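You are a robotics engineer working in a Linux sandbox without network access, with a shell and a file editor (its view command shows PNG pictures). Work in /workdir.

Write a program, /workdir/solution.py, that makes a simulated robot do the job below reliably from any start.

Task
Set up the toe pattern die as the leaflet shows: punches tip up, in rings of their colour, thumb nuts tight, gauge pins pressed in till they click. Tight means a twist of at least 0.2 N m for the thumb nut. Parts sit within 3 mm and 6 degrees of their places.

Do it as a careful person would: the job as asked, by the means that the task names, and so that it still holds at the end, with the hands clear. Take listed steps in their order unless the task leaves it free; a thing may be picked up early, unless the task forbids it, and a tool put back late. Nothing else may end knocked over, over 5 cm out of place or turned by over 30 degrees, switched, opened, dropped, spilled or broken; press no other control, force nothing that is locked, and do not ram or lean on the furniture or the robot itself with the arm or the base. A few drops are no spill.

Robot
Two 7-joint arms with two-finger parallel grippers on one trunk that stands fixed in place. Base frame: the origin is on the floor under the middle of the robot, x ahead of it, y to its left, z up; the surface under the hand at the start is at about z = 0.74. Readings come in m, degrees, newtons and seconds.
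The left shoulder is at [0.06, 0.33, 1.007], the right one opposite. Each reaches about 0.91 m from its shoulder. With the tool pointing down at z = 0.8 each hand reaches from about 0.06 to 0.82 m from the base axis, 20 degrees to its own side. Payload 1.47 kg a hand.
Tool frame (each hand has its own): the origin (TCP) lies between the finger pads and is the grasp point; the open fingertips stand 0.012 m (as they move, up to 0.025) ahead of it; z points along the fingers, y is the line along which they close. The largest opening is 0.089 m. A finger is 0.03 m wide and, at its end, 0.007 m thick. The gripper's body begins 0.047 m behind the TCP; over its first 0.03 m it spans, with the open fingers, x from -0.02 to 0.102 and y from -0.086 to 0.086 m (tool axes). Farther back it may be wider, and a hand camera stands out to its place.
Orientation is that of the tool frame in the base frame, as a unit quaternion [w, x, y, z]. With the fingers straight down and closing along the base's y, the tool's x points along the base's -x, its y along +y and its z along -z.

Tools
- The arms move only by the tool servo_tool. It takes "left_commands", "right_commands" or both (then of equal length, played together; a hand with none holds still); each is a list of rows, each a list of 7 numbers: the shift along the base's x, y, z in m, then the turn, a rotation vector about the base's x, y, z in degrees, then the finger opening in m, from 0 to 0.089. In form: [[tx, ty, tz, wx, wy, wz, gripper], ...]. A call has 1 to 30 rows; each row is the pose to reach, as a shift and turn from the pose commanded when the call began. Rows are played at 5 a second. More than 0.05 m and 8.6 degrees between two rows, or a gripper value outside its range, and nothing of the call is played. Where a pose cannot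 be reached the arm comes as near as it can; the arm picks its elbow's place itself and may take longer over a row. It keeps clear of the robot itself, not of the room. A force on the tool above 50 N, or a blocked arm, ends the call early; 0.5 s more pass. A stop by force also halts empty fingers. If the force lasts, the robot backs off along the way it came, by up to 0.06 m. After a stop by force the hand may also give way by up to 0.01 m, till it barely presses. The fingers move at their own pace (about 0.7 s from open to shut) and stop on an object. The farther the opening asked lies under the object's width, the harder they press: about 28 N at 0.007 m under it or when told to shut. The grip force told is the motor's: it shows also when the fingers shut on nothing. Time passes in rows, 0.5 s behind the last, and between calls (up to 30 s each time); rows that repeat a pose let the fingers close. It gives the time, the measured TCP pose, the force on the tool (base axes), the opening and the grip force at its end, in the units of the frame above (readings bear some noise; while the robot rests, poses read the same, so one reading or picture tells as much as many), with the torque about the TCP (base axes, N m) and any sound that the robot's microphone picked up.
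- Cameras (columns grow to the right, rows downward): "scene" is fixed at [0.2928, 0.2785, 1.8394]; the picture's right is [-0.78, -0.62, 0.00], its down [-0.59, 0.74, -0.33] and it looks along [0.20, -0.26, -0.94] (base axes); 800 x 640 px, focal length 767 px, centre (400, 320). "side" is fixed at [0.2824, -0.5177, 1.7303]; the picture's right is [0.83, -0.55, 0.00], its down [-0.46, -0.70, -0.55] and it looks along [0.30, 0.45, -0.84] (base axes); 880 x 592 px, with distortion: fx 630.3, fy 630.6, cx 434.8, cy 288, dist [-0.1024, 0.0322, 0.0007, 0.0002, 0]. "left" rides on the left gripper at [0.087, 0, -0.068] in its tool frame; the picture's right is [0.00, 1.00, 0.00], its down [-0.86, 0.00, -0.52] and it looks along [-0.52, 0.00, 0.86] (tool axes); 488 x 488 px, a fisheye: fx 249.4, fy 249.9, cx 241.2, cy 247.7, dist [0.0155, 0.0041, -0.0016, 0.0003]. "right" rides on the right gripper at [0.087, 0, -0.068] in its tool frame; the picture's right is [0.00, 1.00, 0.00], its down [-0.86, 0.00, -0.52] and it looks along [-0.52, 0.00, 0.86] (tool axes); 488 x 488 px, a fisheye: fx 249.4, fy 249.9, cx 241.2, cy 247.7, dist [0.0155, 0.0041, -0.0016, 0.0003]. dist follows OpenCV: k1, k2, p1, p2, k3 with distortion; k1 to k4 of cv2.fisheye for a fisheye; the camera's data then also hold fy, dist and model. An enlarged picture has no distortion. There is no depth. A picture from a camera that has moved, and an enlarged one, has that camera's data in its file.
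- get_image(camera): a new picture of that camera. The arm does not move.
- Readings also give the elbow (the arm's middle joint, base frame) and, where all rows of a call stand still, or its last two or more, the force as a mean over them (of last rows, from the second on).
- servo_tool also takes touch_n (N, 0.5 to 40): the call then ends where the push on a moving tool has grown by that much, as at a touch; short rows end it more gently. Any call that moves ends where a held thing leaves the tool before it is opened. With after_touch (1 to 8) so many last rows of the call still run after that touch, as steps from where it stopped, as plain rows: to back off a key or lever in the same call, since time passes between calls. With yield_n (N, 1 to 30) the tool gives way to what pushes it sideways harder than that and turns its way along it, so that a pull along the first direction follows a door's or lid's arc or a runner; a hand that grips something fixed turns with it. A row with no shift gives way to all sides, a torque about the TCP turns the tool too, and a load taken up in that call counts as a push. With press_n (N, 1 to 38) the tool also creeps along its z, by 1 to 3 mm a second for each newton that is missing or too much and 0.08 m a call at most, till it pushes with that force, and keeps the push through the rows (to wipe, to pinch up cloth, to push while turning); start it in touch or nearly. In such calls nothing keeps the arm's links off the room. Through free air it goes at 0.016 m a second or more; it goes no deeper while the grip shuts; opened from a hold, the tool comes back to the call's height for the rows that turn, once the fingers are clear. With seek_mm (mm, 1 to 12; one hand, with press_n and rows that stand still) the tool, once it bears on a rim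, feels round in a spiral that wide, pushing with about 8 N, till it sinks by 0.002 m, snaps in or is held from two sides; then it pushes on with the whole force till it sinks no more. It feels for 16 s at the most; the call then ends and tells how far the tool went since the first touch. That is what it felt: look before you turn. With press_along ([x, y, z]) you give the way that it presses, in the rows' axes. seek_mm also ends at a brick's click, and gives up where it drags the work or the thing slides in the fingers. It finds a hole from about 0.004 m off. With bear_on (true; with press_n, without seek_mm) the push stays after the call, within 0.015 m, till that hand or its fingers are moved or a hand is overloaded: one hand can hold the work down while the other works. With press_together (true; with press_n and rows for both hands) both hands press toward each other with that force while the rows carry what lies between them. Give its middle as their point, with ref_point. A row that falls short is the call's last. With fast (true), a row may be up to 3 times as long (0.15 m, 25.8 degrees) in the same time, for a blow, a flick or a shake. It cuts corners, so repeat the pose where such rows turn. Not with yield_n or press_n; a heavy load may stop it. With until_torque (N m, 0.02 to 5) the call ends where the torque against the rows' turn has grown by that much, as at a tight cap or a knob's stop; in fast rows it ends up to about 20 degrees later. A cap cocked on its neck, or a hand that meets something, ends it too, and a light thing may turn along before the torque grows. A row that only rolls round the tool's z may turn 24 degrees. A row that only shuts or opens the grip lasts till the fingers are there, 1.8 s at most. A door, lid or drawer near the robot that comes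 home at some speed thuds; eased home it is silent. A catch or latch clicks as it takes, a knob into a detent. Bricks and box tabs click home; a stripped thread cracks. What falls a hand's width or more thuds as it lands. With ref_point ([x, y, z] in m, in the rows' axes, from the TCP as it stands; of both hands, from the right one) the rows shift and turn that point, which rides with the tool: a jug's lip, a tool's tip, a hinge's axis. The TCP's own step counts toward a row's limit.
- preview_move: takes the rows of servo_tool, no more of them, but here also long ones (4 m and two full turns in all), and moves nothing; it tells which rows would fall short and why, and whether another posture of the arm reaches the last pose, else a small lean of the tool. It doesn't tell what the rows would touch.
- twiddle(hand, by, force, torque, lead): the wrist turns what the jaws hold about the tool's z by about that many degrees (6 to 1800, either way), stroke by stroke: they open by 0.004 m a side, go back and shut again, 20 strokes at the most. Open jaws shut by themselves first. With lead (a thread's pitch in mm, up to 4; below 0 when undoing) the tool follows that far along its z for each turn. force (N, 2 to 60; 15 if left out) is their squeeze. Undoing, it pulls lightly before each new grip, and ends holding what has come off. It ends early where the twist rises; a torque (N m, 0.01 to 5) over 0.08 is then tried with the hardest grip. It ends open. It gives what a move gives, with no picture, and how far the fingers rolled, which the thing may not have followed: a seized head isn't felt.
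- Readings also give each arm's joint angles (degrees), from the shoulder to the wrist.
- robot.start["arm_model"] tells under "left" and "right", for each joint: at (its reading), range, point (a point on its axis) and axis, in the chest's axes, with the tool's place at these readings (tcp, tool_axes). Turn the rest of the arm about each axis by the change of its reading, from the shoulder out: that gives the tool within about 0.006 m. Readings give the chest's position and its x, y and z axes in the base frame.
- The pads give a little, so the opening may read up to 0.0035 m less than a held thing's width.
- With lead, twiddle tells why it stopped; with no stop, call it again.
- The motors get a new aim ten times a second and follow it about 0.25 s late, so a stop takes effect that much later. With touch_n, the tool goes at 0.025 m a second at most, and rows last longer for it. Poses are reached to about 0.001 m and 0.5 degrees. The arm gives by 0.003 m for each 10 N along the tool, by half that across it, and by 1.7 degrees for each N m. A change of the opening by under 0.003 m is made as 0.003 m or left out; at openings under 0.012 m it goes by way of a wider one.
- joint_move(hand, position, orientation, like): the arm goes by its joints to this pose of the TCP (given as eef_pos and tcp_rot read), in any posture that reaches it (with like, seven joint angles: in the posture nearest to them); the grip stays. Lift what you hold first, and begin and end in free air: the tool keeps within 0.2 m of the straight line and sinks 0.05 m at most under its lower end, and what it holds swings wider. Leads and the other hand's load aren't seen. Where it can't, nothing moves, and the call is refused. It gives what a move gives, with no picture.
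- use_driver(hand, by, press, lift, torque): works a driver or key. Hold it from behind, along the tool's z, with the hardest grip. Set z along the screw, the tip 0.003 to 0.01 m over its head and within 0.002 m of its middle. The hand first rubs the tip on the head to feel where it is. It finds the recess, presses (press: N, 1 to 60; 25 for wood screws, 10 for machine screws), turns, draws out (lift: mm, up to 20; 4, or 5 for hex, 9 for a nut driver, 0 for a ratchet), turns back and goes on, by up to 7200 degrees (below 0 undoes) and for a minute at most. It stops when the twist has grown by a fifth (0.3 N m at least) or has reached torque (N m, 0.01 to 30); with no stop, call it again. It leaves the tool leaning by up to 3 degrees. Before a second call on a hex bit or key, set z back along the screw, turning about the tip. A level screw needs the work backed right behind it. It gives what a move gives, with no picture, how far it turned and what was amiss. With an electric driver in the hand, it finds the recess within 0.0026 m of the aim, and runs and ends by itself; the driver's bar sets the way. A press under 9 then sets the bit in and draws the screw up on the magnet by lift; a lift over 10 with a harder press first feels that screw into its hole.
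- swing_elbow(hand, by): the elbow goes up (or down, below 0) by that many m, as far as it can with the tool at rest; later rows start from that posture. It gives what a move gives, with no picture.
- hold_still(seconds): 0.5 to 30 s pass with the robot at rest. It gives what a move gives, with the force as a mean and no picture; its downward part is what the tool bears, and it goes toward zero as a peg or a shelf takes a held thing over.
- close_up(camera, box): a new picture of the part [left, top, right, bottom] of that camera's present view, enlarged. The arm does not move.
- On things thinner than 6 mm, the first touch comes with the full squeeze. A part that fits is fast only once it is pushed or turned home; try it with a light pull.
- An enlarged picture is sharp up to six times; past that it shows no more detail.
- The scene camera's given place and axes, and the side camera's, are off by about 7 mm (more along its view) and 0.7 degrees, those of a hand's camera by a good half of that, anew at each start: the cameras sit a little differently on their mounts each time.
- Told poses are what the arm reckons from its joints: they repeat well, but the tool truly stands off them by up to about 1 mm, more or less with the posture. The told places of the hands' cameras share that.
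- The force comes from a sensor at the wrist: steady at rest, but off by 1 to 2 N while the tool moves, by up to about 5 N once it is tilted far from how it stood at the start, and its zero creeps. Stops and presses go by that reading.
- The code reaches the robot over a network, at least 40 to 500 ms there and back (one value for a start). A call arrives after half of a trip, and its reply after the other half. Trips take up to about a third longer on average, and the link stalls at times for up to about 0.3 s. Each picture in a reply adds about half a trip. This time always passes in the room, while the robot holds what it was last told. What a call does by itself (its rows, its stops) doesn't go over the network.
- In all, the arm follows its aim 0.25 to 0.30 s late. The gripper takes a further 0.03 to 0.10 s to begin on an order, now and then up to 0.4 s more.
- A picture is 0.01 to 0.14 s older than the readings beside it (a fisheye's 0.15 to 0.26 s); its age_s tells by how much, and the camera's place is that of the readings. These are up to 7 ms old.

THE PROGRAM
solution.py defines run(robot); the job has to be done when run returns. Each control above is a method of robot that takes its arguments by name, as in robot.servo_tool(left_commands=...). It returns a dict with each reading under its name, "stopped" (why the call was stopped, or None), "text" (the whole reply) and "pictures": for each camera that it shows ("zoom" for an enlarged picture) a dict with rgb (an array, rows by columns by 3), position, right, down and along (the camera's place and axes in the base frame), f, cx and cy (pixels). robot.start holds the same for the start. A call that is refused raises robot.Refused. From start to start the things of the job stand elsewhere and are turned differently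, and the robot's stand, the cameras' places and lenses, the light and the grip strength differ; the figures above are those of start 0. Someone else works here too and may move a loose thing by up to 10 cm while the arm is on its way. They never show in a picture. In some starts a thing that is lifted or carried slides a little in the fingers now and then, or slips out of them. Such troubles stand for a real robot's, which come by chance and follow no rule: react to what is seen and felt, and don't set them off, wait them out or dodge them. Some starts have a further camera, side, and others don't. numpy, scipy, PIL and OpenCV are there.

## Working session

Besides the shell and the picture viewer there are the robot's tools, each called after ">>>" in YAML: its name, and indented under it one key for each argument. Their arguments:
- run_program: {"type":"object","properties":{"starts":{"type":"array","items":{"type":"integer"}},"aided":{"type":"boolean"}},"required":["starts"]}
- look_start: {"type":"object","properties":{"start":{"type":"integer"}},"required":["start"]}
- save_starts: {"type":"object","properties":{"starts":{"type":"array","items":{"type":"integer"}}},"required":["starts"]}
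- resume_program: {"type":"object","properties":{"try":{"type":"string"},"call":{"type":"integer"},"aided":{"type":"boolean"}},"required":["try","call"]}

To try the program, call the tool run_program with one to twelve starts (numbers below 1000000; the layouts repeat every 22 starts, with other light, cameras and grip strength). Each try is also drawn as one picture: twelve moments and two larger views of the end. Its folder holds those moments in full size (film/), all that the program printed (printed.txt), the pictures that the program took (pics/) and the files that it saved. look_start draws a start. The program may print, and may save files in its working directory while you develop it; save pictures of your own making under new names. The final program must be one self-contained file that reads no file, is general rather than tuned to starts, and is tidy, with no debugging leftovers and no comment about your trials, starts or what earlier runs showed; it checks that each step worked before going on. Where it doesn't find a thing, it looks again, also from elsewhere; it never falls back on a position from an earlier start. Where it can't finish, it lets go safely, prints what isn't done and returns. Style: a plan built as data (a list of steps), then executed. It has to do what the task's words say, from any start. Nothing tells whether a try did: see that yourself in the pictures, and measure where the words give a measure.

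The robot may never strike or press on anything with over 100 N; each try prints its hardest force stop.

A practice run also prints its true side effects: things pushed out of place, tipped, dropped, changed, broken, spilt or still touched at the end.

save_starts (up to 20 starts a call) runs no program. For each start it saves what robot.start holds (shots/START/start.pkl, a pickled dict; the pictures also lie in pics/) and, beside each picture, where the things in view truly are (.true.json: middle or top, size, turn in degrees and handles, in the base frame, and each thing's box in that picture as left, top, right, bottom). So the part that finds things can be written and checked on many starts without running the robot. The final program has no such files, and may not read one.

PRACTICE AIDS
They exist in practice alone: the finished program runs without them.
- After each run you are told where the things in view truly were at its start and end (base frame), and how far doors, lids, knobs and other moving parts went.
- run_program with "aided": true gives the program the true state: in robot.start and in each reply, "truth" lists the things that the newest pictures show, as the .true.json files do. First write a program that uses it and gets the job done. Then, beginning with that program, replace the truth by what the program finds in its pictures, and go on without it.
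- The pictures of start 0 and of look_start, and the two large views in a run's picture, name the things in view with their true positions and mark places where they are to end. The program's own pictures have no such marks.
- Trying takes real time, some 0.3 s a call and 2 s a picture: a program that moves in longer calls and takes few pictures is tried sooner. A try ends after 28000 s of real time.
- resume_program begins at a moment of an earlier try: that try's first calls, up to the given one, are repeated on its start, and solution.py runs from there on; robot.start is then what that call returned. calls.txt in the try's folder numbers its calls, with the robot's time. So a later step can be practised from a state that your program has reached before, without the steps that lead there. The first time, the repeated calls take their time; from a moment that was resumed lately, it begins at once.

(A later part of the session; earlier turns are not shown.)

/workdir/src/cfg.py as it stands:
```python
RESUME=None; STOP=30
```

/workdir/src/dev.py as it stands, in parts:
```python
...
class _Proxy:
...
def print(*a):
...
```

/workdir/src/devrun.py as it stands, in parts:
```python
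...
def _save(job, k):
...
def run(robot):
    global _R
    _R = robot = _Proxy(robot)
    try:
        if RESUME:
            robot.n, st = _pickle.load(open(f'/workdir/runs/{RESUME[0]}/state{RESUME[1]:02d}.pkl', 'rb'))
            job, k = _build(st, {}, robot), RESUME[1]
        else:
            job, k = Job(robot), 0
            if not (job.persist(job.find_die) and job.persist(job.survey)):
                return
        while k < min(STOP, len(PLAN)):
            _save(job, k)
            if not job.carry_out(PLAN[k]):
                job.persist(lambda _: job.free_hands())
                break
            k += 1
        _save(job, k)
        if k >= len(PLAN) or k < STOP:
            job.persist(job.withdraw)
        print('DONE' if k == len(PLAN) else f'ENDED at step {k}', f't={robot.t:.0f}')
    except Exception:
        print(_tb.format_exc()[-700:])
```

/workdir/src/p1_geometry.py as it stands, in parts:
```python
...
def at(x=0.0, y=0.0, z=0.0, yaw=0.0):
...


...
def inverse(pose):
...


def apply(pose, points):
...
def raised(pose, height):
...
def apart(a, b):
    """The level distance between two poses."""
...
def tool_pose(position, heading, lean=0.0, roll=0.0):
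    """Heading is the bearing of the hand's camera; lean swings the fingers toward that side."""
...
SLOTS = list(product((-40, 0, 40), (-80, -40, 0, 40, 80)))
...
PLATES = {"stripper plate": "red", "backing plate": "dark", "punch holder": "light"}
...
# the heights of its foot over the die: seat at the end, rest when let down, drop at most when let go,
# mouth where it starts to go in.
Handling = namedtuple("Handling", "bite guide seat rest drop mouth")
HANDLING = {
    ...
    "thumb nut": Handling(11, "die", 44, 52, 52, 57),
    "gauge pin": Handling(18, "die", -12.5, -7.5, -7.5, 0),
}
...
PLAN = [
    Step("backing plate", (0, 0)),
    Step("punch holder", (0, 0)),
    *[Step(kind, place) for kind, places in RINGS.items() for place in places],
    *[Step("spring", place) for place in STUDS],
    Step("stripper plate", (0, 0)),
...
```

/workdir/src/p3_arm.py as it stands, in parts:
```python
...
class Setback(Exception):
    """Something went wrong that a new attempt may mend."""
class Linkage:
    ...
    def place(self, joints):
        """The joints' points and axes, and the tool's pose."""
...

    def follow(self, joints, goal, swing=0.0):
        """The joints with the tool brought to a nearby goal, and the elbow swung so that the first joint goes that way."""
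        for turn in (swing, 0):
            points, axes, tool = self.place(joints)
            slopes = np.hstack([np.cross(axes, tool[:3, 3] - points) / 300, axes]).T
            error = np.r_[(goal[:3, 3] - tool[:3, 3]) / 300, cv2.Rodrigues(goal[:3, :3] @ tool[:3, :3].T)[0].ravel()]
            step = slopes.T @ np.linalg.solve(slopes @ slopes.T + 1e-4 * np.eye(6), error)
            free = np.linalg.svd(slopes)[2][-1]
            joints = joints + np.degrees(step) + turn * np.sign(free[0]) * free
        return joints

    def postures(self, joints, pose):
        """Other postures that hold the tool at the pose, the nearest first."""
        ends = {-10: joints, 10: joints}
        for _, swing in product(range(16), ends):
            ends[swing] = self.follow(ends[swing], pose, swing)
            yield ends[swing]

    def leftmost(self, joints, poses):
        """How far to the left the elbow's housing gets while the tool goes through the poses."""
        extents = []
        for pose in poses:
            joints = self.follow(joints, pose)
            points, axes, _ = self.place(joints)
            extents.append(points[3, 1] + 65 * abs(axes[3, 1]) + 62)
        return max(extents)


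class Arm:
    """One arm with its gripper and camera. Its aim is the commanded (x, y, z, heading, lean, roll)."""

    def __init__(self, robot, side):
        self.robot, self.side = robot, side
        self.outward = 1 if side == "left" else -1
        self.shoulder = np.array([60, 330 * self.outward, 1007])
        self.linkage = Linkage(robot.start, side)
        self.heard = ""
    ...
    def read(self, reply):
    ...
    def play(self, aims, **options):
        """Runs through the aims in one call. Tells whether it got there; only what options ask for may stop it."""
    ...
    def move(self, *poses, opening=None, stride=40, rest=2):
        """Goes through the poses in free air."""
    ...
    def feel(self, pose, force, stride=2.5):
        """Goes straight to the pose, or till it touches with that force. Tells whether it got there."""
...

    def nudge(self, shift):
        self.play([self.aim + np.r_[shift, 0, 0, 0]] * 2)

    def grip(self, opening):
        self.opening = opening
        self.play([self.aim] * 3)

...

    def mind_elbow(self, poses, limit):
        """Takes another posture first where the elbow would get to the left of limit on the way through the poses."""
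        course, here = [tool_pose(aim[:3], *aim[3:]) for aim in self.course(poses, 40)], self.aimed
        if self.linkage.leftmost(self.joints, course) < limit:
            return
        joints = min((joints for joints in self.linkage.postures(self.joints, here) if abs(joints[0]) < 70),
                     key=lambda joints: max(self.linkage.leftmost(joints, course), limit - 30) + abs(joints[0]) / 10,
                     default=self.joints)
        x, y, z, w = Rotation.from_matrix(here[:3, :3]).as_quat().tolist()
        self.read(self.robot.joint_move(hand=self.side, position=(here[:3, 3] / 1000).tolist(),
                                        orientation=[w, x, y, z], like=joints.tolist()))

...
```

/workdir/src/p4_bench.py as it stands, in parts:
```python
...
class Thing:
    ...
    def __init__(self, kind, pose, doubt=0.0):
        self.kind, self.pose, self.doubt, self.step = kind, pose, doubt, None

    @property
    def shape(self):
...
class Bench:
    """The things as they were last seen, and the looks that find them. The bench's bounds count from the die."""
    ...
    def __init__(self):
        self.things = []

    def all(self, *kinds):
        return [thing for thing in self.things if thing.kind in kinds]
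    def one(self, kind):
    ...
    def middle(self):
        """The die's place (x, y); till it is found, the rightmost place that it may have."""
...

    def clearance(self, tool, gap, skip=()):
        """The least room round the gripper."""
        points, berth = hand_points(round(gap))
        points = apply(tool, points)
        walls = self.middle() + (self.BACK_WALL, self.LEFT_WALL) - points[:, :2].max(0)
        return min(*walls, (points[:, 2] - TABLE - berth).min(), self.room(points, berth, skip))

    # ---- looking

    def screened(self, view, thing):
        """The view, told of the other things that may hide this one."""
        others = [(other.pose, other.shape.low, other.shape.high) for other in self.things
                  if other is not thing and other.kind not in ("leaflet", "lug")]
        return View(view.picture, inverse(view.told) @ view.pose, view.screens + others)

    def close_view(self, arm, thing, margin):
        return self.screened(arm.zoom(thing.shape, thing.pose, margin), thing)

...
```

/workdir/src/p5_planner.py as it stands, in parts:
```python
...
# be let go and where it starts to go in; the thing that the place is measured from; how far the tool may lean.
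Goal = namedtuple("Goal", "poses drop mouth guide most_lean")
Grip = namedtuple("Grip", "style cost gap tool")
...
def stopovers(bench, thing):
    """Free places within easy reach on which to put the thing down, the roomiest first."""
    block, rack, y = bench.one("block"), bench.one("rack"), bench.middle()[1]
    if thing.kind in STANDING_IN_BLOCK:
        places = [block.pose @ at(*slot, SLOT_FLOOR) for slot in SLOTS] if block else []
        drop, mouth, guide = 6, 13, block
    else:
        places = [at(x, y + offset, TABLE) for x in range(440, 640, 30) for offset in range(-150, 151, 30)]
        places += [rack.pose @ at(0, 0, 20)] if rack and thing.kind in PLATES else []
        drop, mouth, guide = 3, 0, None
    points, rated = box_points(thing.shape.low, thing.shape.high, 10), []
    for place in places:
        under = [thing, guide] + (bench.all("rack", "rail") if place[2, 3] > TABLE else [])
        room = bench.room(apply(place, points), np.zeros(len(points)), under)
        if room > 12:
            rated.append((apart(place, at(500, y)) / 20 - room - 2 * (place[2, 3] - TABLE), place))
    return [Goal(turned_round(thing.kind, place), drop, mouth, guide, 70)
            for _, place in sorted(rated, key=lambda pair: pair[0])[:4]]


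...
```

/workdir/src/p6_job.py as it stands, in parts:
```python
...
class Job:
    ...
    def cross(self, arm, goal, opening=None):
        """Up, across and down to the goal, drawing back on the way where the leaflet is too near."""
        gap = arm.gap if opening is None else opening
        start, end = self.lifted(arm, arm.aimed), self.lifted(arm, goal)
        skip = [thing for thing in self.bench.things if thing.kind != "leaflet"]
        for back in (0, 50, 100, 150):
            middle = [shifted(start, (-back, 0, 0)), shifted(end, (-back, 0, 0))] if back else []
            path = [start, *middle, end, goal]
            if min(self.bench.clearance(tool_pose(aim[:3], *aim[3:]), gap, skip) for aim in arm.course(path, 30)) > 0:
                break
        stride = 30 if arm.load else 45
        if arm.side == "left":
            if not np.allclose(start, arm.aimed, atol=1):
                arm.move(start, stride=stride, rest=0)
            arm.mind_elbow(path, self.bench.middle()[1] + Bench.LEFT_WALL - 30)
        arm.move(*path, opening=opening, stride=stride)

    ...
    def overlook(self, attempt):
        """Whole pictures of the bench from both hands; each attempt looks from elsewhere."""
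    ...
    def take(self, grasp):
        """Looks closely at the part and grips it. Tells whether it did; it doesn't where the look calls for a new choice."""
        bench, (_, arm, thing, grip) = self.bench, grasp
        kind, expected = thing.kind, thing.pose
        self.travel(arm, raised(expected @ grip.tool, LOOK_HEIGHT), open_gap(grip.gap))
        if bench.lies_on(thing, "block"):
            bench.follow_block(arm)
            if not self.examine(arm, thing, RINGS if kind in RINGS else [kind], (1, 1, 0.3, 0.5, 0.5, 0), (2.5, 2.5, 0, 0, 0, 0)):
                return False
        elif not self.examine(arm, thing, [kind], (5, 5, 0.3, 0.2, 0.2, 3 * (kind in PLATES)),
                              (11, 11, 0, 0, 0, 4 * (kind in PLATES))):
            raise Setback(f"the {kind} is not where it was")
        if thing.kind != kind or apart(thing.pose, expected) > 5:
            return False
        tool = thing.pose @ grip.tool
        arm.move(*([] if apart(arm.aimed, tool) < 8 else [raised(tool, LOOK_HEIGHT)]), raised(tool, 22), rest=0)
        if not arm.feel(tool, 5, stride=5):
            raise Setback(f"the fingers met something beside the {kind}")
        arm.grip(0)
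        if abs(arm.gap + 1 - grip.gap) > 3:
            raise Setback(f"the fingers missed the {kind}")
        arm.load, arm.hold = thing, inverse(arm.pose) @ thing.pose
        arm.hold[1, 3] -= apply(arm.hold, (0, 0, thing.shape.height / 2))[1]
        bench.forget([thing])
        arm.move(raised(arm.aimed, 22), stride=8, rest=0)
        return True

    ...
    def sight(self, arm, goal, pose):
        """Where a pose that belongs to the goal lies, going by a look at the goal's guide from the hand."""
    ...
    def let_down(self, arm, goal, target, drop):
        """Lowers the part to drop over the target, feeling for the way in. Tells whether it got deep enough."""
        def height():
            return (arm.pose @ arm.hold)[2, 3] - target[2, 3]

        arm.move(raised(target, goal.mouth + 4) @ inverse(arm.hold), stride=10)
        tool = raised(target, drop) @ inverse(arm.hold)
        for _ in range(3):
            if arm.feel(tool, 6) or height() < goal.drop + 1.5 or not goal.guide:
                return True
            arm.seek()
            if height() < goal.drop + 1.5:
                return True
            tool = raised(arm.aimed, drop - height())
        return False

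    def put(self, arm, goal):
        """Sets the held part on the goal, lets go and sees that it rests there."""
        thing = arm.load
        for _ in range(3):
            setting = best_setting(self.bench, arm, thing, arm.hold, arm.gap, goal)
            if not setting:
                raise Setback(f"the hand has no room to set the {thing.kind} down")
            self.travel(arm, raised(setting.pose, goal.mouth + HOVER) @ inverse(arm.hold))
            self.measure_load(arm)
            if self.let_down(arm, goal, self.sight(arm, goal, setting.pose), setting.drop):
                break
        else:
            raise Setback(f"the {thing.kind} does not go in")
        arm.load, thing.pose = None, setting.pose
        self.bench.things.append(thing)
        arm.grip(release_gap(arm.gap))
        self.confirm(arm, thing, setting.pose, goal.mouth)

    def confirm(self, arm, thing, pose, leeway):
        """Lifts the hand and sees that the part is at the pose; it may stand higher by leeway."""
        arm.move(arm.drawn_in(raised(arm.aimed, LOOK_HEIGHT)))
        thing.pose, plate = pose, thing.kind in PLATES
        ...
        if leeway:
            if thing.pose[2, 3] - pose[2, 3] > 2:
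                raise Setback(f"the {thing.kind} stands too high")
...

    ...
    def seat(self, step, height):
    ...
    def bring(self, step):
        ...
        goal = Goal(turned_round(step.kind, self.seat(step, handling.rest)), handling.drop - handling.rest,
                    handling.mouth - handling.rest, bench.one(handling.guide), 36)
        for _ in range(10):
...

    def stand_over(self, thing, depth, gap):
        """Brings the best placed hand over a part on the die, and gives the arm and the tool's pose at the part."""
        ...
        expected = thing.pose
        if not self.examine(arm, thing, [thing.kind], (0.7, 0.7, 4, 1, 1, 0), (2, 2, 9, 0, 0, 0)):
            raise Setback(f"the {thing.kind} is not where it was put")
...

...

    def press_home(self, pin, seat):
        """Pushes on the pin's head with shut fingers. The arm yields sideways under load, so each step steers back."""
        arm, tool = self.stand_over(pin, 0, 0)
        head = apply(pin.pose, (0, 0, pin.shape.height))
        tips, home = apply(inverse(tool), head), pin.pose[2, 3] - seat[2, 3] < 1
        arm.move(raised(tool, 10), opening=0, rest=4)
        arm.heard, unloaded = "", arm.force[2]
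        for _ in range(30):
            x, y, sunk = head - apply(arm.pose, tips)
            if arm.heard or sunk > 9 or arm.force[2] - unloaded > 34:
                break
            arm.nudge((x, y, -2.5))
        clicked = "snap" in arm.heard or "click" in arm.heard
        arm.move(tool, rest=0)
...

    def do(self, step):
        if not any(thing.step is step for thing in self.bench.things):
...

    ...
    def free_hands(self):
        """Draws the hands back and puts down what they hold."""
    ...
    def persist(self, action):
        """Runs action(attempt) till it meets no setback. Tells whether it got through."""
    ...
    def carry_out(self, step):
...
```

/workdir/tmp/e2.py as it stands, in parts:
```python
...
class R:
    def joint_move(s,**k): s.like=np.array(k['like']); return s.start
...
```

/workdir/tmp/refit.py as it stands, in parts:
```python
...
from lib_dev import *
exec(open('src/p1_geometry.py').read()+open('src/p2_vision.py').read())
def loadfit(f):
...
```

View /workdir/tmp/a.png

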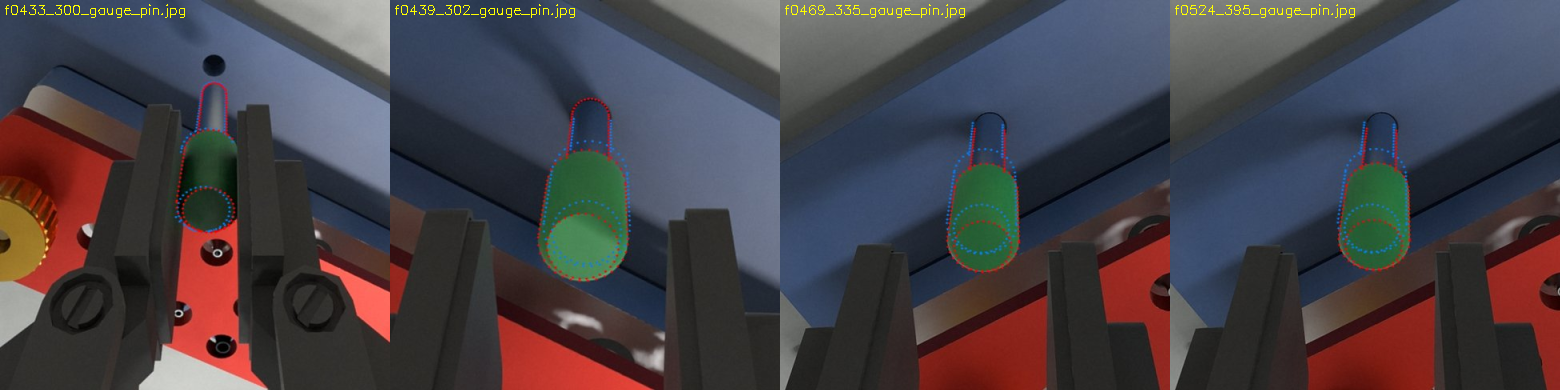

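```bash
cd /workdir && ls runs | tr '\n' ' '; for r in 013 014 015; do echo == $r; grep -v "aim err" runs/${r}_*/log.txt | cut -c1-200 | sed 's/ j\[.*ey[-0-9.]*//' | tail -22; done; n=$(grep -n "let_down" runs/018_start15/log.txt | tail -1 | cut -d: -f1); sed -n "$n,+6p" runs/018_start15/log.txt | cut -c1-150
```

```text
003_start0 004_start0 005_start0 006_start0 007_start0 008_start15 008_start19 008_start3 008_start6 009_start0 010_start0 011_start0 012_start0 013_start0 014_start0 015_start0 016_start0 016_start7 017_start1 017_start10 017_start11 017_start13 017_start15 017_start16 017_start17 017_start21 017_start3 017_start5 017_start6 017_start8 018_start0 018_start11 018_start15 018_start16 018_start17 018_start3 == 013
  #68 t140 servo r 2 {'touch_n': 8} p[673.2, -55.5, 823.3] g14.1 F[1.5, 0.4, -1.6] ["stopped in row 2 (right hand): the force on the tool changed by as much as was
>> touch at 7.844864276918983 [ 1.5  0.4 -1.6]
  #69 t141 servo r 3  p[673.2, -55.6, 824.2] g21.6 F[0.3, -0.2, -0.3] 
  #70 t143 servo r 4  p[672.7, -55.3, 869.1] g21.6 F[0.1, -0.2, -0.2] 
  #71 close_up {'camera': 'right', 'box': [213, 198, 263, 283]}
    f0071_048_gauge_pin sup 0.85/84 at [673.17, -55.49, 752.33] yaw 29.65 d [0.61, -0.36, 7.43, 0.2, 0.93, -0.0]
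>> before 0.8452380952380952 [ 0.6 -0.4  7.4]
  #72 t145 servo r 5  p[674.3, -55.0, 848.2] g0.0 F[0.3, -0.1, -0.2] 
  #73 t147 servo r 2 {'touch_n': 4} p[675.3, -54.4, 839.9] g0.0 F[0.1, -0.1, 0.3] ["stopped in row 1 (right hand): the force on the tool changed by as much as was 
>> tips touch 0.17852467923444237 [ 0.1 -0.1  0.3]
  #74 t149 servo r 10 {'press_n': 10, 'press_along': [0, 0, -1]} p[676.5, -53.8, 839.4] g0.0 F[0.1, -0.3, 10.3] 
>> pressed 10 -0.32147532076544394 [ 0.1 -0.3 10.3] ['time: 149.4']
  #75 t152 servo r 10 {'press_n': 20, 'press_along': [0, 0, -1]} p[678.3, -52.1, 838.8] g0.0 F[-0.2, 0.0, 19.3] 
>> pressed 20 -0.9214753207655804 [-0.2  0.  19.3] ['time: 152.2']
  #76 t155 servo r 10 {'press_n': 35, 'press_along': [0, 0, -1]} p[680.1, -51.1, 838.3] g0.0 F[-4.3, -2.3, 33.5] 
>> pressed 35 -1.4214753207654667 [-4.3 -2.3 33.5] ['time: 155.0']
  #77 t156 servo r 2  p[678.7, -52.2, 838.2] g0.0 F[-2.1, -0.7, 22.0] 
  #78 t159 servo r 4  p[677.8, -52.8, 838.4] g30.0 F[0.4, -0.4, -0.1] 
  #79 t160 servo r 4  p[674.7, -54.7, 863.9] g30.0 F[0.3, -0.3, -0.3] 
  #80 close_up {'camera': 'right', 'box': [214, 203, 260, 286]}
    f0080_049_gauge_pin sup 0.71/82 at [673.17, -55.34, 750.2] yaw 29.65 d [0.68, -0.23, 5.31, 0.23, 1.96, -0.0]
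>>   seated 0.71 [ 0.7 -0.2  5.3]
== 014
== 015
  -- let_down target [721.22, 34.37, 752.13] drop 0.0 att [-29.5, 6.6, -0.1] hold [-7.73, -0.0, 70.67, -152.71, 88.13, -8.93]
  #520 t1295 servo l 5  p[721.6, 34.7, 834.6] g13.9 F[0.5, -0.3, -0.2] j[20, 56, 6, 55, -5, 61, -3] ey0.23 
      aim err [0.6, 0.0, -0.1, -0.1, 0.1, -0.1]
  #521 t1297 servo l 6 {'touch_n': 6} p[721.3, 34.7, 827.2] g13.9 F[-1.0, 0.5, 4.3] j[20, 57, 6, 55, -5, 60, -3] ey0.23 
  #522 t1299 servo l 3  p[721.3, 34.8, 827.3] g21.8 F[0.5, -0.2, 0.3] j[20, 57, 6, 55, -5, 60, -3] ey0.23 
  #523 t1301 servo l 4  p[721.0, 35.0, 868.9] g21.8 F[0.5, -0.1, -0.1] j[20, 54, 6, 52, -4, 66, -3] ey0.23 
      aim err [0.1, 0.3, 0.6, -0.1, 0.1, -0.1]grep: runs/014_*/log.txt: No such file or directory
grep: runs/015_*/log.txt: No such file or directory
```

```bash
cd /workdir && for r in 014 015; do echo == $r; cut -c1-150 runs/${r}_*/printed.txt | tail -32; done; grep -v "aim err" runs/013_*/log.txt | cut -c1-170 | sed 's/ j\[.*ey[-0-9.]*//' | tail -31 | head -10; grep -n '"gauge pin"' src_v1/*.py | cut -c1-220
```

```text
== 014
{'stopped': None, 'time': 149.8, 'right_eef_pos': [0.6765, -0.0539, 0.8393], 'right_tcp_rot': [-0.002, 0.966, 0.26, 0.002], 'right_wrist_force': [-0.3
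['time: 149.8', 'right_mean force: [-0.14, -0.31, 8.66]', "right joints allow a turn about the tool's z of: [190.0, -190.0]"]
{'stopped': None, 'time': 153.0, 'right_eef_pos': [0.6782, -0.0522, 0.8386], 'right_tcp_rot': [-0.002, 0.966, 0.26, 0.008], 'right_wrist_force': [-1.1
['time: 153.0', 'right_mean force: [-1.56, -0.49, 18.42]', "right joints allow a turn about the tool's z of: [190.0, -190.0]"]
{'stopped': None, 'time': 156.2, 'right_eef_pos': [0.6793, -0.0517, 0.8385], 'right_tcp_rot': [-0.003, 0.966, 0.26, 0.01], 'right_wrist_force': [-2.6,
['time: 156.2', 'right_mean force: [-3.09, -1.19, 25.28]', "right joints allow a turn about the tool's z of: [190.0, -190.0]"]
{'stopped': None, 'time': 159.4, 'right_eef_pos': [0.6798, -0.0512, 0.8382], 'right_tcp_rot': [-0.003, 0.966, 0.26, 0.01], 'right_wrist_force': [-6.4,
['time: 159.4', 'right_mean force: [-5.32, -2.09, 31.33]', "right joints allow a turn about the tool's z of: [190.0, -190.0]"]
{'stopped': None, 'time': 162.6, 'right_eef_pos': [0.6803, -0.0507, 0.8379], 'right_tcp_rot': [-0.003, 0.966, 0.26, 0.012], 'right_wrist_force': [-7.9
['time: 162.6', 'right_mean force: [-7.35, -2.85, 37.22]', "right joints allow a turn about the tool's z of: [190.0, -190.0]"]
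{'stopped': None, 'time': 164.1, 'right_eef_pos': [0.6792, -0.0513, 0.8379], 'right_tcp_rot': [-0.003, 0.966, 0.26, 0.009], 'right_wrist_force': [-3.4
['time: 164.1', 'right_mean force: [-3.22, -0.89, 26.77]', "right joints allow a turn about the tool's z of: [190.0, -190.0]"]
{'stopped': None, 'time': 165.7, 'right_eef_pos': [0.6762, -0.0538, 0.8349], 'right_tcp_rot': [-0.002, 0.966, 0.26, 0.003], 'right_wrist_force': [-0.9
['time: 165.7', 'right_mean force: [-1.07, -0.57, 12.47]', "right joints allow a turn about the tool's z of: [190.0, -190.0]", 'heard: snap']
{'stopped': None, 'time': 167.3, 'right_eef_pos': [0.6746, -0.0553, 0.8349], 'right_tcp_rot': [-0.001, 0.966, 0.26, -0.001], 'right_wrist_force': [0.2
['time: 167.3', 'right_mean force: [0.29, 0.05, 0.82]', "right joints allow a turn about the tool's z of: [190.0, -190.0]"]
{'stopped': None, 'time': 168.9, 'right_eef_pos': [0.6747, -0.0549, 0.8453], 'right_tcp_rot': [-0.001, 0.966, 0.26, -0.001], 'right_wrist_force': [0.3
['time: 168.9', 'right_mean force: [0.29, -0.28, -0.42]', "right joints allow a turn about the tool's z of: [190.0, -190.0]"]
{'stopped': None, 'time': 170.5, 'right_eef_pos': [0.675, -0.0549, 0.8553], 'right_tcp_rot': [-0.001, 0.966, 0.26, -0.001], 'right_wrist_force': [0.3,
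['time: 170.5', 'right_mean force: [0.31, -0.36, -0.23]', "right joints allow a turn about the tool's z of: [190.0, -190.0]"]
{'stopped': None, 'time': 172.1, 'right_eef_pos': [0.6746, -0.0552, 0.8657], 'right_tcp_rot': [-0.001, 0.966, 0.26, -0.001], 'right_wrist_force': [0.4
['time: 172.1', 'right_mean force: [0.26, -0.37, -0.43]', "right joints allow a turn about the tool's z of: [190.0, -190.0]"]
== 015
False 746.8000000000001 stopped in row 22 (left hand): the force on the tool changed by as much as was asked; the commanded pose now lies on the row's
  #63 t131 servo r 3  p[610.8, -387.0, 837.9] g14.1 F[0.2, -0.4, -0.7] 
>>   setting [ 0.2 30.   0. ]
  #64 t135 servo r 20  p[672.6, -56.5, 854.9] g14.1 F[0.5, -0.4, -0.6] 
  #65 close_up {'camera': 'right', 'box': [196, 220, 278, 356]}
    f0065_046_gauge_pin sup 0.98/84 at [672.24, -56.51, 784.34] yaw 30.02 d [-0.52, 0.17, -0.37, 0.08, 0.53, -0.0]
  #66 close_up {'camera': 'right', 'box': [30, 98, 350, 357]}
    f0066_047_die sup 0.89/145 at [625.27, -10.19, 739.75] yaw -0.35 d [-0.42, 0.4, -0.25, -0.0, -0.17, -0.1]
  #67 t138 servo r 4  p[672.1, -56.3, 834.7] g14.1 F[0.1, -0.3, -0.4] 
>>   miss [-0.13 -0.38  0.25]
  #68 t140 servo r 2 {'touch_n': 8} p[673.2, -55.5, 823.3] g14.1 F[1.5, 0.4, -1.6] ["stopped in row 2 (right hand): the force on the 
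src_v1/p1_geometry.py:217:    "gauge pin": Turned([(0, 39, 4.0), (39, 63, 7.0)], [(63, 5.5)]),
src_v1/p1_geometry.py:220:STANDING_IN_BLOCK = (*RINGS, "gauge pin")
src_v1/p1_geometry.py:234:    "gauge pin": Handling(18, -15, 15, 0, "die"),
src_v1/p1_geometry.py:245:    *[Step("gauge pin", place, "press_home") for place in GAUGE_HOLES],
src_v1/p4_job.py:131:                kind = "gauge pin"
```

```bash
cd /workdir && python3 - <<'E'
s=open('src/p3_arm.py').read()
a=s.index("    def follow(self, joints, goal, swing=0.0):"); b=s.index("class Arm:")
s=s[:a]+'''    def follow(self, joints, goal, swing=0.0):
        """The joints with the tool brought to a nearby goal, and the elbow swung round by about swing."""
        for turn in (swing, 0):
            points, axes, tool = self.place(joints)
            slopes = np.hstack([np.cross(axes, tool[:3, 3] - points) / 300, axes]).T
            error = np.r_[(goal[:3, 3] - tool[:3, 3]) / 300, cv2.Rodrigues(goal[:3, :3] @ tool[:3, :3].T)[0].ravel()]
            step = slopes.T @ np.linalg.solve(slopes @ slopes.T + 1e-4 * np.eye(6), error)
            free = np.linalg.svd(slopes)[2][-1]
            joints = joints + np.degrees(step) + turn * np.sign(np.linalg.det([*slopes, free])) * free
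        return joints

    def swings(self, joints, pose):
        """Ways to other postures that hold the tool at the pose, each as a list of postures a short swing apart."""
        for swing in (-12, 12):
            way = [joints]
            for _ in range(7):
                way.append(self.follow(self.follow(way[-1], pose, swing), pose, swing))
                if (abs(way[-1]) > 170).any():
                    break
                yield way[1:]

    def excess(self, joints, poses, wall):
        """How far, on the way through the poses, the elbow's housing passes the wall or a joint its easy range."""
        worst = -np.inf
        for pose in poses:
            joints = self.follow(joints, pose)
            points, axes, _ = self.place(joints)
            worst = max(worst, points[3, 1] + 65 * abs(axes[3, 1]) + 62 - wall, *(abs(joints[[0, 2]]) - 80) / 2)
        return worst


'''+s[b:]
a=s.index("    def mind_elbow"); b=s.index("    # ---- looking\n\n    def screens")
s=s[:a]+'''    def mind_posture(self, poses, wall):
        """Swings the elbow first where the way through the poses would wind the arm up or take it to the wall."""
        course, here = [tool_pose(aim[:3], *aim[3:]) for aim in self.course(poses, 40)], self.aimed
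        excess = self.linkage.excess(self.joints, course, wall)
        if excess < 0:
            return
        rated = [(self.linkage.excess(way[-1], course, wall) + len(way), way) for way in self.linkage.swings(self.joints, here)]
        x, y, z, w = Rotation.from_matrix(here[:3, :3]).as_quat().tolist()
        for joints in min([(excess - 3, [])] + rated, key=lambda pair: pair[0])[1]:
            self.read(self.robot.joint_move(hand=self.side, position=(here[:3, 3] / 1000).tolist(),
                                            orientation=[w, x, y, z], like=joints.tolist()))

'''+s[b:]
open('src/p3_arm.py','w').write(s)

s=open('src/p6_job.py').read()
a=s.index('        if arm.side == "left":\n            if not np.allclose(start'); b=s.index("        arm.move(*path, opening=opening, stride=stride)")
s=s[:a]+'''        if not np.allclose(start, arm.aimed, atol=1):
            arm.move(start, stride=stride, rest=0)
        arm.mind_posture(path, self.bench.middle()[1] + Bench.LEFT_WALL - 30)
'''+s[b:]
s=s.replace('''            if arm.feel(tool, 6) or height() < goal.drop + 1.5 or not goal.guide:
                return True
''','''            arm.feel(tool, 6)
            if height() < goal.drop + 1.5 or not goal.guide:
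                return True
''')
open('src/p6_job.py','w').write(s)
s=open('src/p5_planner.py').read()
s=s.replace("for slot in SLOTS] if block","for slot in bench.holes] if block")
open('src/p5_planner.py','w').write(s)
s=open('src/p4_bench.py').read()
s=s.replace("        self.things = []\n\n    def all","        self.things, self.holes = [], set()\n\n    def all")
open('src/p4_bench.py','w').write(s)
E
cat > tmp/pinexp.py <<'E'

def _push(job, arm, pin_top_fn, limit):
    pass
def run(robot):
    global _R
    _R = robot = _Proxy(robot)
    job = Job(robot)
    job.persist(job.find_die); job.persist(job.survey)
    def let_down(self, arm, goal, target, drop):
        arm.move(raised(target, goal.mouth + 4) @ inverse(arm.hold), stride=10)
        arm.move(raised(target, goal.mouth + 1) @ inverse(arm.hold), stride=10)
        arm.heard = ''; f0 = arm.force.copy()
        for k in range(26):
            foot = (arm.pose @ arm.hold)[:3, 3]; e = target[:3, 3] - foot
            arm.nudge((e[0], e[1], -1.5))
            foot = (arm.pose @ arm.hold)[:3, 3]
            print('  ', np.round(foot - target[:3, 3] + (0, 0, -7.5), 1), np.round(arm.force - f0, 1), arm.heard)
            if arm.heard or arm.force[2] - f0[2] > LIM[0]: break
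        arm.move(arm.pose, rest=0)
        return True
    Job.let_down = let_down
    for k, lim in ((18, 30), (19, 9)):
        LIM = [lim]
        try: job.do(PLAN[k])
        except Setback as e: print(e)
E
./build.sh src/dev.py src/devrun.py src/cfg.py tmp/pinexp.py
```

```text
(no output)
```

>>> run_program:
  starts: [15]

```text
start 15: the program ran to its end; ended at 235 s after 142 calls; force stops 0; side effects: none; picture: runs/019_start15/film.png
truly, at the start (base frame, m): backing plate middle [0.646, 0.291, 0.762], turned -82.0 degrees; punch holder middle [0.735, 0.303, 0.769], turned -82.0 degrees; stripper plate middle [0.557, 0.279, 0.763], turned -82.0 degrees; large punch middle [0.582, -0.321, 0.765], turned -77.0 degrees; medium punch middle [0.525, -0.252, 0.765], turned -77.0 degrees; medium punch middle [0.592, -0.36, 0.765], turned -77.0 degrees; medium punch middle [0.612, -0.273, 0.765], turned -77.0 degrees; medium punch middle [0.562, -0.408, 0.765], turned -77.0 degrees; small punch middle [0.534, -0.291, 0.765], turned -77.0 degrees; small punch middle [0.543, -0.33, 0.765], turned -77.0 degrees; small punch middle [0.553, -0.369, 0.765], turned -77.0 degrees; small punch middle [0.564, -0.243, 0.765], turned -77.0 degrees; small punch middle [0.573, -0.282, 0.765], turned -77.0 degrees; small punch middle [0.601, -0.399, 0.765], turned -77.0 degrees; urethane spring middle [0.927, -0.384, 0.748], turned 128.0 degrees; urethane spring middle [0.756, -0.124, 0.748], turned -179.0 degrees
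truly, at the end (base frame, m): backing plate middle [0.646, 0.291, 0.762], turned -82.0 degrees; punch holder middle [0.735, 0.303, 0.769], turned -82.0 degrees; stripper plate middle [0.557, 0.279, 0.763], turned -82.0 degrees; large punch middle [0.582, -0.321, 0.765], turned -77.0 degrees; medium punch middle [0.525, -0.252, 0.765], turned -77.0 degrees; medium punch middle [0.591, -0.36, 0.765], turned -77.0 degrees; medium punch middle [0.612, -0.273, 0.765], turned -77.0 degrees; medium punch middle [0.562, -0.408, 0.765], turned -77.0 degrees; small punch middle [0.534, -0.291, 0.765], turned -77.0 degrees; small punch middle [0.543, -0.33, 0.765], turned -77.0 degrees; small punch middle [0.552, -0.369, 0.765], turned -77.0 degrees; small punch middle [0.564, -0.243, 0.765], turned -77.0 degrees; small punch middle [0.573, -0.282, 0.765], turned -77.0 degrees; small punch middle [0.601, -0.399, 0.765], turned -77.0 degrees; urethane spring middle [0.927, -0.384, 0.748], turned 128.0 degrees; urethane spring middle [0.756, -0.124, 0.748], turned -179.0 degrees
#51    [-0.4 -0.  -0.8] [-0.1  0.2 -0.1] 
#52    [-0.3  0.3 -1.6] [-0.6  0.3  0.4] 
#53    [ 0.2  0.4 -2. ] [-2.5  0.1  2.8] 
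#54    [ 0.2  0.3 -2.7] [-0.6  1.9  2.8] 
#55    [ 0.2  0.3 -3.1] [-0.8  1.8  3.8] 
#56    [ 0.1  0.5 -3.9] [-1.2  1.5  5. ] 
#57    [ 0.2 -0.  -6.1] [0.  2.8 3.5] 
#58    [ 0.3  0.  -6.2] [-0.5  2.8  4.7] 
#59    [ 0.3  0.2 -7. ] [-1.3  2.4  6.5] 
#60    [ 0.3  0.2 -7.4] [-1.7  1.7  7.6] 
#61    [ 0.3  0.6 -7.5] [-1.1  1.2  8.7] 
#62    [ 0.2  0.4 -7.9] [-0.8  2.1  9.3] 
#63    [ 0.1  0.2 -8.3] [-1.1  2.1 10.3] 
#64    [ 0.1  0.2 -8.6] [-1.6  1.8 11.6] 
#65    [ 0.3  0.2 -8.9] [-2.2  1.2 13.3] 
#66    [  0.5   0.2 -12.7] [-0.5  3.3 10.1] snap
#111    [-0.1  0.1 -0.6] [0.2 0.  0.2] 
#112    [-0.1  0.5 -1.2] [-0.1  0.7  0.6] 
#113    [-0.   0.3 -2.1] [-1.3  2.1  2.2] 
#114    [-0.1  0.2 -2.3] [-0.7  2.4  2.9] 
#115    [-0.2  0.3 -3.5] [-2.2  2.1  4.9] 
#116    [ 0.5  0.4 -6.2] [-1.5  2.5  3.4] 
#117    [ 0.4  0.4 -6.3] [-0.5  3.3  4.2] 
#118    [ 0.3  0.5 -6.4] [-0.6  3.   5.1] 
#119    [ 0.2  0.3 -6.8] [-1.7  2.7  6.9] 
#120    [ 0.3  0.1 -7.1] [-1.8  3.2  8. ] 
#121    [ 0.3  0.1 -7.3] [-2.1  3.2  9.3]
```

```bash
cd /workdir && python3 - <<'E'
s=open('src/p3_arm.py').read()
a=s.index("    def nudge(self, shift):"); b=s.index("    def grip(self, opening):")
s=s[:a]+'''    def push(self, point, goal, force):
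        """Pushes a point (in the tool's frame) down to the goal, with that force at most. Tells whether it clicked.

        The arm yields sideways under load, so each step steers back.
        """
        self.heard, unloaded = "", self.force[2]
        for _ in range(45):
            x, y, z = goal - apply(self.pose, point)
            if self.heard or z > 0 or self.force[2] - unloaded > force:
                break
            self.play([self.aim + (x, y, -2, 0, 0, 0)] * 2)
        clicked = "snap" in self.heard or "click" in self.heard
        self.move(self.pose, rest=0)
        return clicked

'''+s[b:]
open('src/p3_arm.py','w').write(s)

s=open('src/p1_geometry.py').read()
s=s.replace('"gauge pin": Handling(18, "die", -12.5, -7.5, -7.5, 0),','"gauge pin": Handling(18, "die", -12.5, -12.5, -2.5, 0, push=19),')
s=s.replace('Handling = namedtuple("Handling", "bite guide seat rest drop mouth")','Handling = namedtuple("Handling", "bite guide seat rest drop mouth push", defaults=[0])')
s=s.replace("# mouth where it starts to go in.","# mouth where it starts to go in; push: the force with which it is pushed in before it is let go.")
open('src/p1_geometry.py','w').write(s)

s=open('src/p5_planner.py').read()
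s=s.replace('Goal = namedtuple("Goal", "poses drop mouth guide most_lean")','Goal = namedtuple("Goal", "poses drop mouth guide most_lean push", defaults=[0])')
open('src/p5_planner.py','w').write(s)

s=open('src/p4_bench.py').read()
s=s.replace("        self.kind, self.pose, self.doubt, self.step = kind, pose, doubt, None\n","        self.kind, self.pose, self.doubt = kind, pose, doubt\n        self.step, self.clicked = None, False\n")
open('src/p4_bench.py','w').write(s)

s=open('src/p6_job.py').read()
s=s.replace('''            if self.let_down(arm, goal, self.sight(arm, goal, setting.pose), setting.drop):
                break
        else:
            raise Setback(f"the {thing.kind} does not go in")
''','''            target = self.sight(arm, goal, setting.pose)
            if self.let_down(arm, goal, target, setting.drop):
                break
        else:
            raise Setback(f"the {thing.kind} does not go in")
        if goal.push:
            thing.clicked = arm.push(arm.hold[:3, 3], target[:3, 3] + (0, 0, setting.drop - 2), goal.push)
''')
s=s.replace('''        self.confirm(arm, thing, setting.pose, goal.mouth)

    def confirm(self, arm, thing, pose, leeway):
        """Lifts the hand and sees that the part is at the pose; it may stand higher by leeway."""''','''        self.confirm(arm, thing, setting.pose, goal.mouth, goal.mouth if goal.push else 2)

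    def confirm(self, arm, thing, pose, leeway, slack=2):
        """Lifts the hand and sees that the part is at the pose. It is sought up to leeway higher, and passes up to slack."""''')
s=s.replace("if thing.pose[2, 3] - pose[2, 3] > 2:","if thing.pose[2, 3] - pose[2, 3] > slack:")
s=s.replace("bench.one(handling.guide), 36)","bench.one(handling.guide), 36, handling.push)")
s=s.replace("(0.7, 0.7, 4, 1, 1, 0), (2, 2, 9, 0, 0, 0)):","(0.7, 0.7, 4, 1, 1, 0), (2, 2, 11, 0, 0, 0)):")
a=s.index("    def press_home(self, pin, seat):"); b=s.index("    def do(self, step):")
s=s[:a]+'''    def press_home(self, pin, seat):
        """Pushes on the head of a pin that has not yet clicked, with shut fingers."""
        if pin.clicked:
            return
        arm, tool = self.stand_over(pin, 0, 0)
        head, proud = apply(pin.pose, (0, 0, pin.shape.height)), pin.pose[2, 3] - seat[2, 3]
        arm.move(raised(tool, 10), opening=0, rest=4)
        pin.clicked = arm.push(apply(inverse(tool), head), head - (0, 0, proud + 5), 34)
        self.confirm(arm, pin, seat, 11)
        if not pin.clicked and proud > 1:
            raise Setback("the gauge pin did not click")

'''+s[b:]
s=s.replace('''            raise Setback(f"the {kind} is not where it was")
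        if thing.kind != kind''','''            raise Setback(f"the {kind} is not where it was")
        if thing.kind != kind''')
s=s.replace("(1, 1, 0.3, 0.5, 0.5, 0), (2.5, 2.5, 0, 0, 0, 0)):\n                return False\n","(1, 1, 0.3, 0.5, 0.5, 0), (3.5, 3.5, 0, 0, 0, 0)):\n                return False\n            bench.holes.add(min(SLOTS, key=lambda slot: apart(bench.one(\"block\").pose @ at(*slot), thing.pose)))\n")
open('src/p6_job.py','w').write(s)

s=open('src/devrun.py').read()
s=s.replace('''            if not job.carry_out(PLAN[k]):
                job.persist(lambda _: job.free_hands())
                break
''','''            try:
                if not job.carry_out(PLAN[k]):
                    job.persist(lambda _: job.free_hands())
                    break
            except _Skip:
                _save(job, 50 + k); job.free_hands(); job.overlook(0)
                print('skipped', k)
                if PLAN[k].kind in PLATES: break
''')
s=s.replace("def run(robot):","""class _Skip(Exception): pass
_play = Arm.play
def _play2(self, *a, **k):
    try:
        return _play(self, *a, **k)
    except Setback as e:
        if SKIP and 'slipped' in str(e):
            print(e, np.round(self.pose[:3, 3]).tolist()); raise _Skip()
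        raise
Arm.play = _play2
def run(robot):""")
open('src/devrun.py','w').write(s)
open('src/cfg.py','w').write("RESUME=None; STOP=30; SKIP=True\n")
E
./build.sh src/dev.py src/devrun.py src/cfg.py
```

```text
(no output)
```

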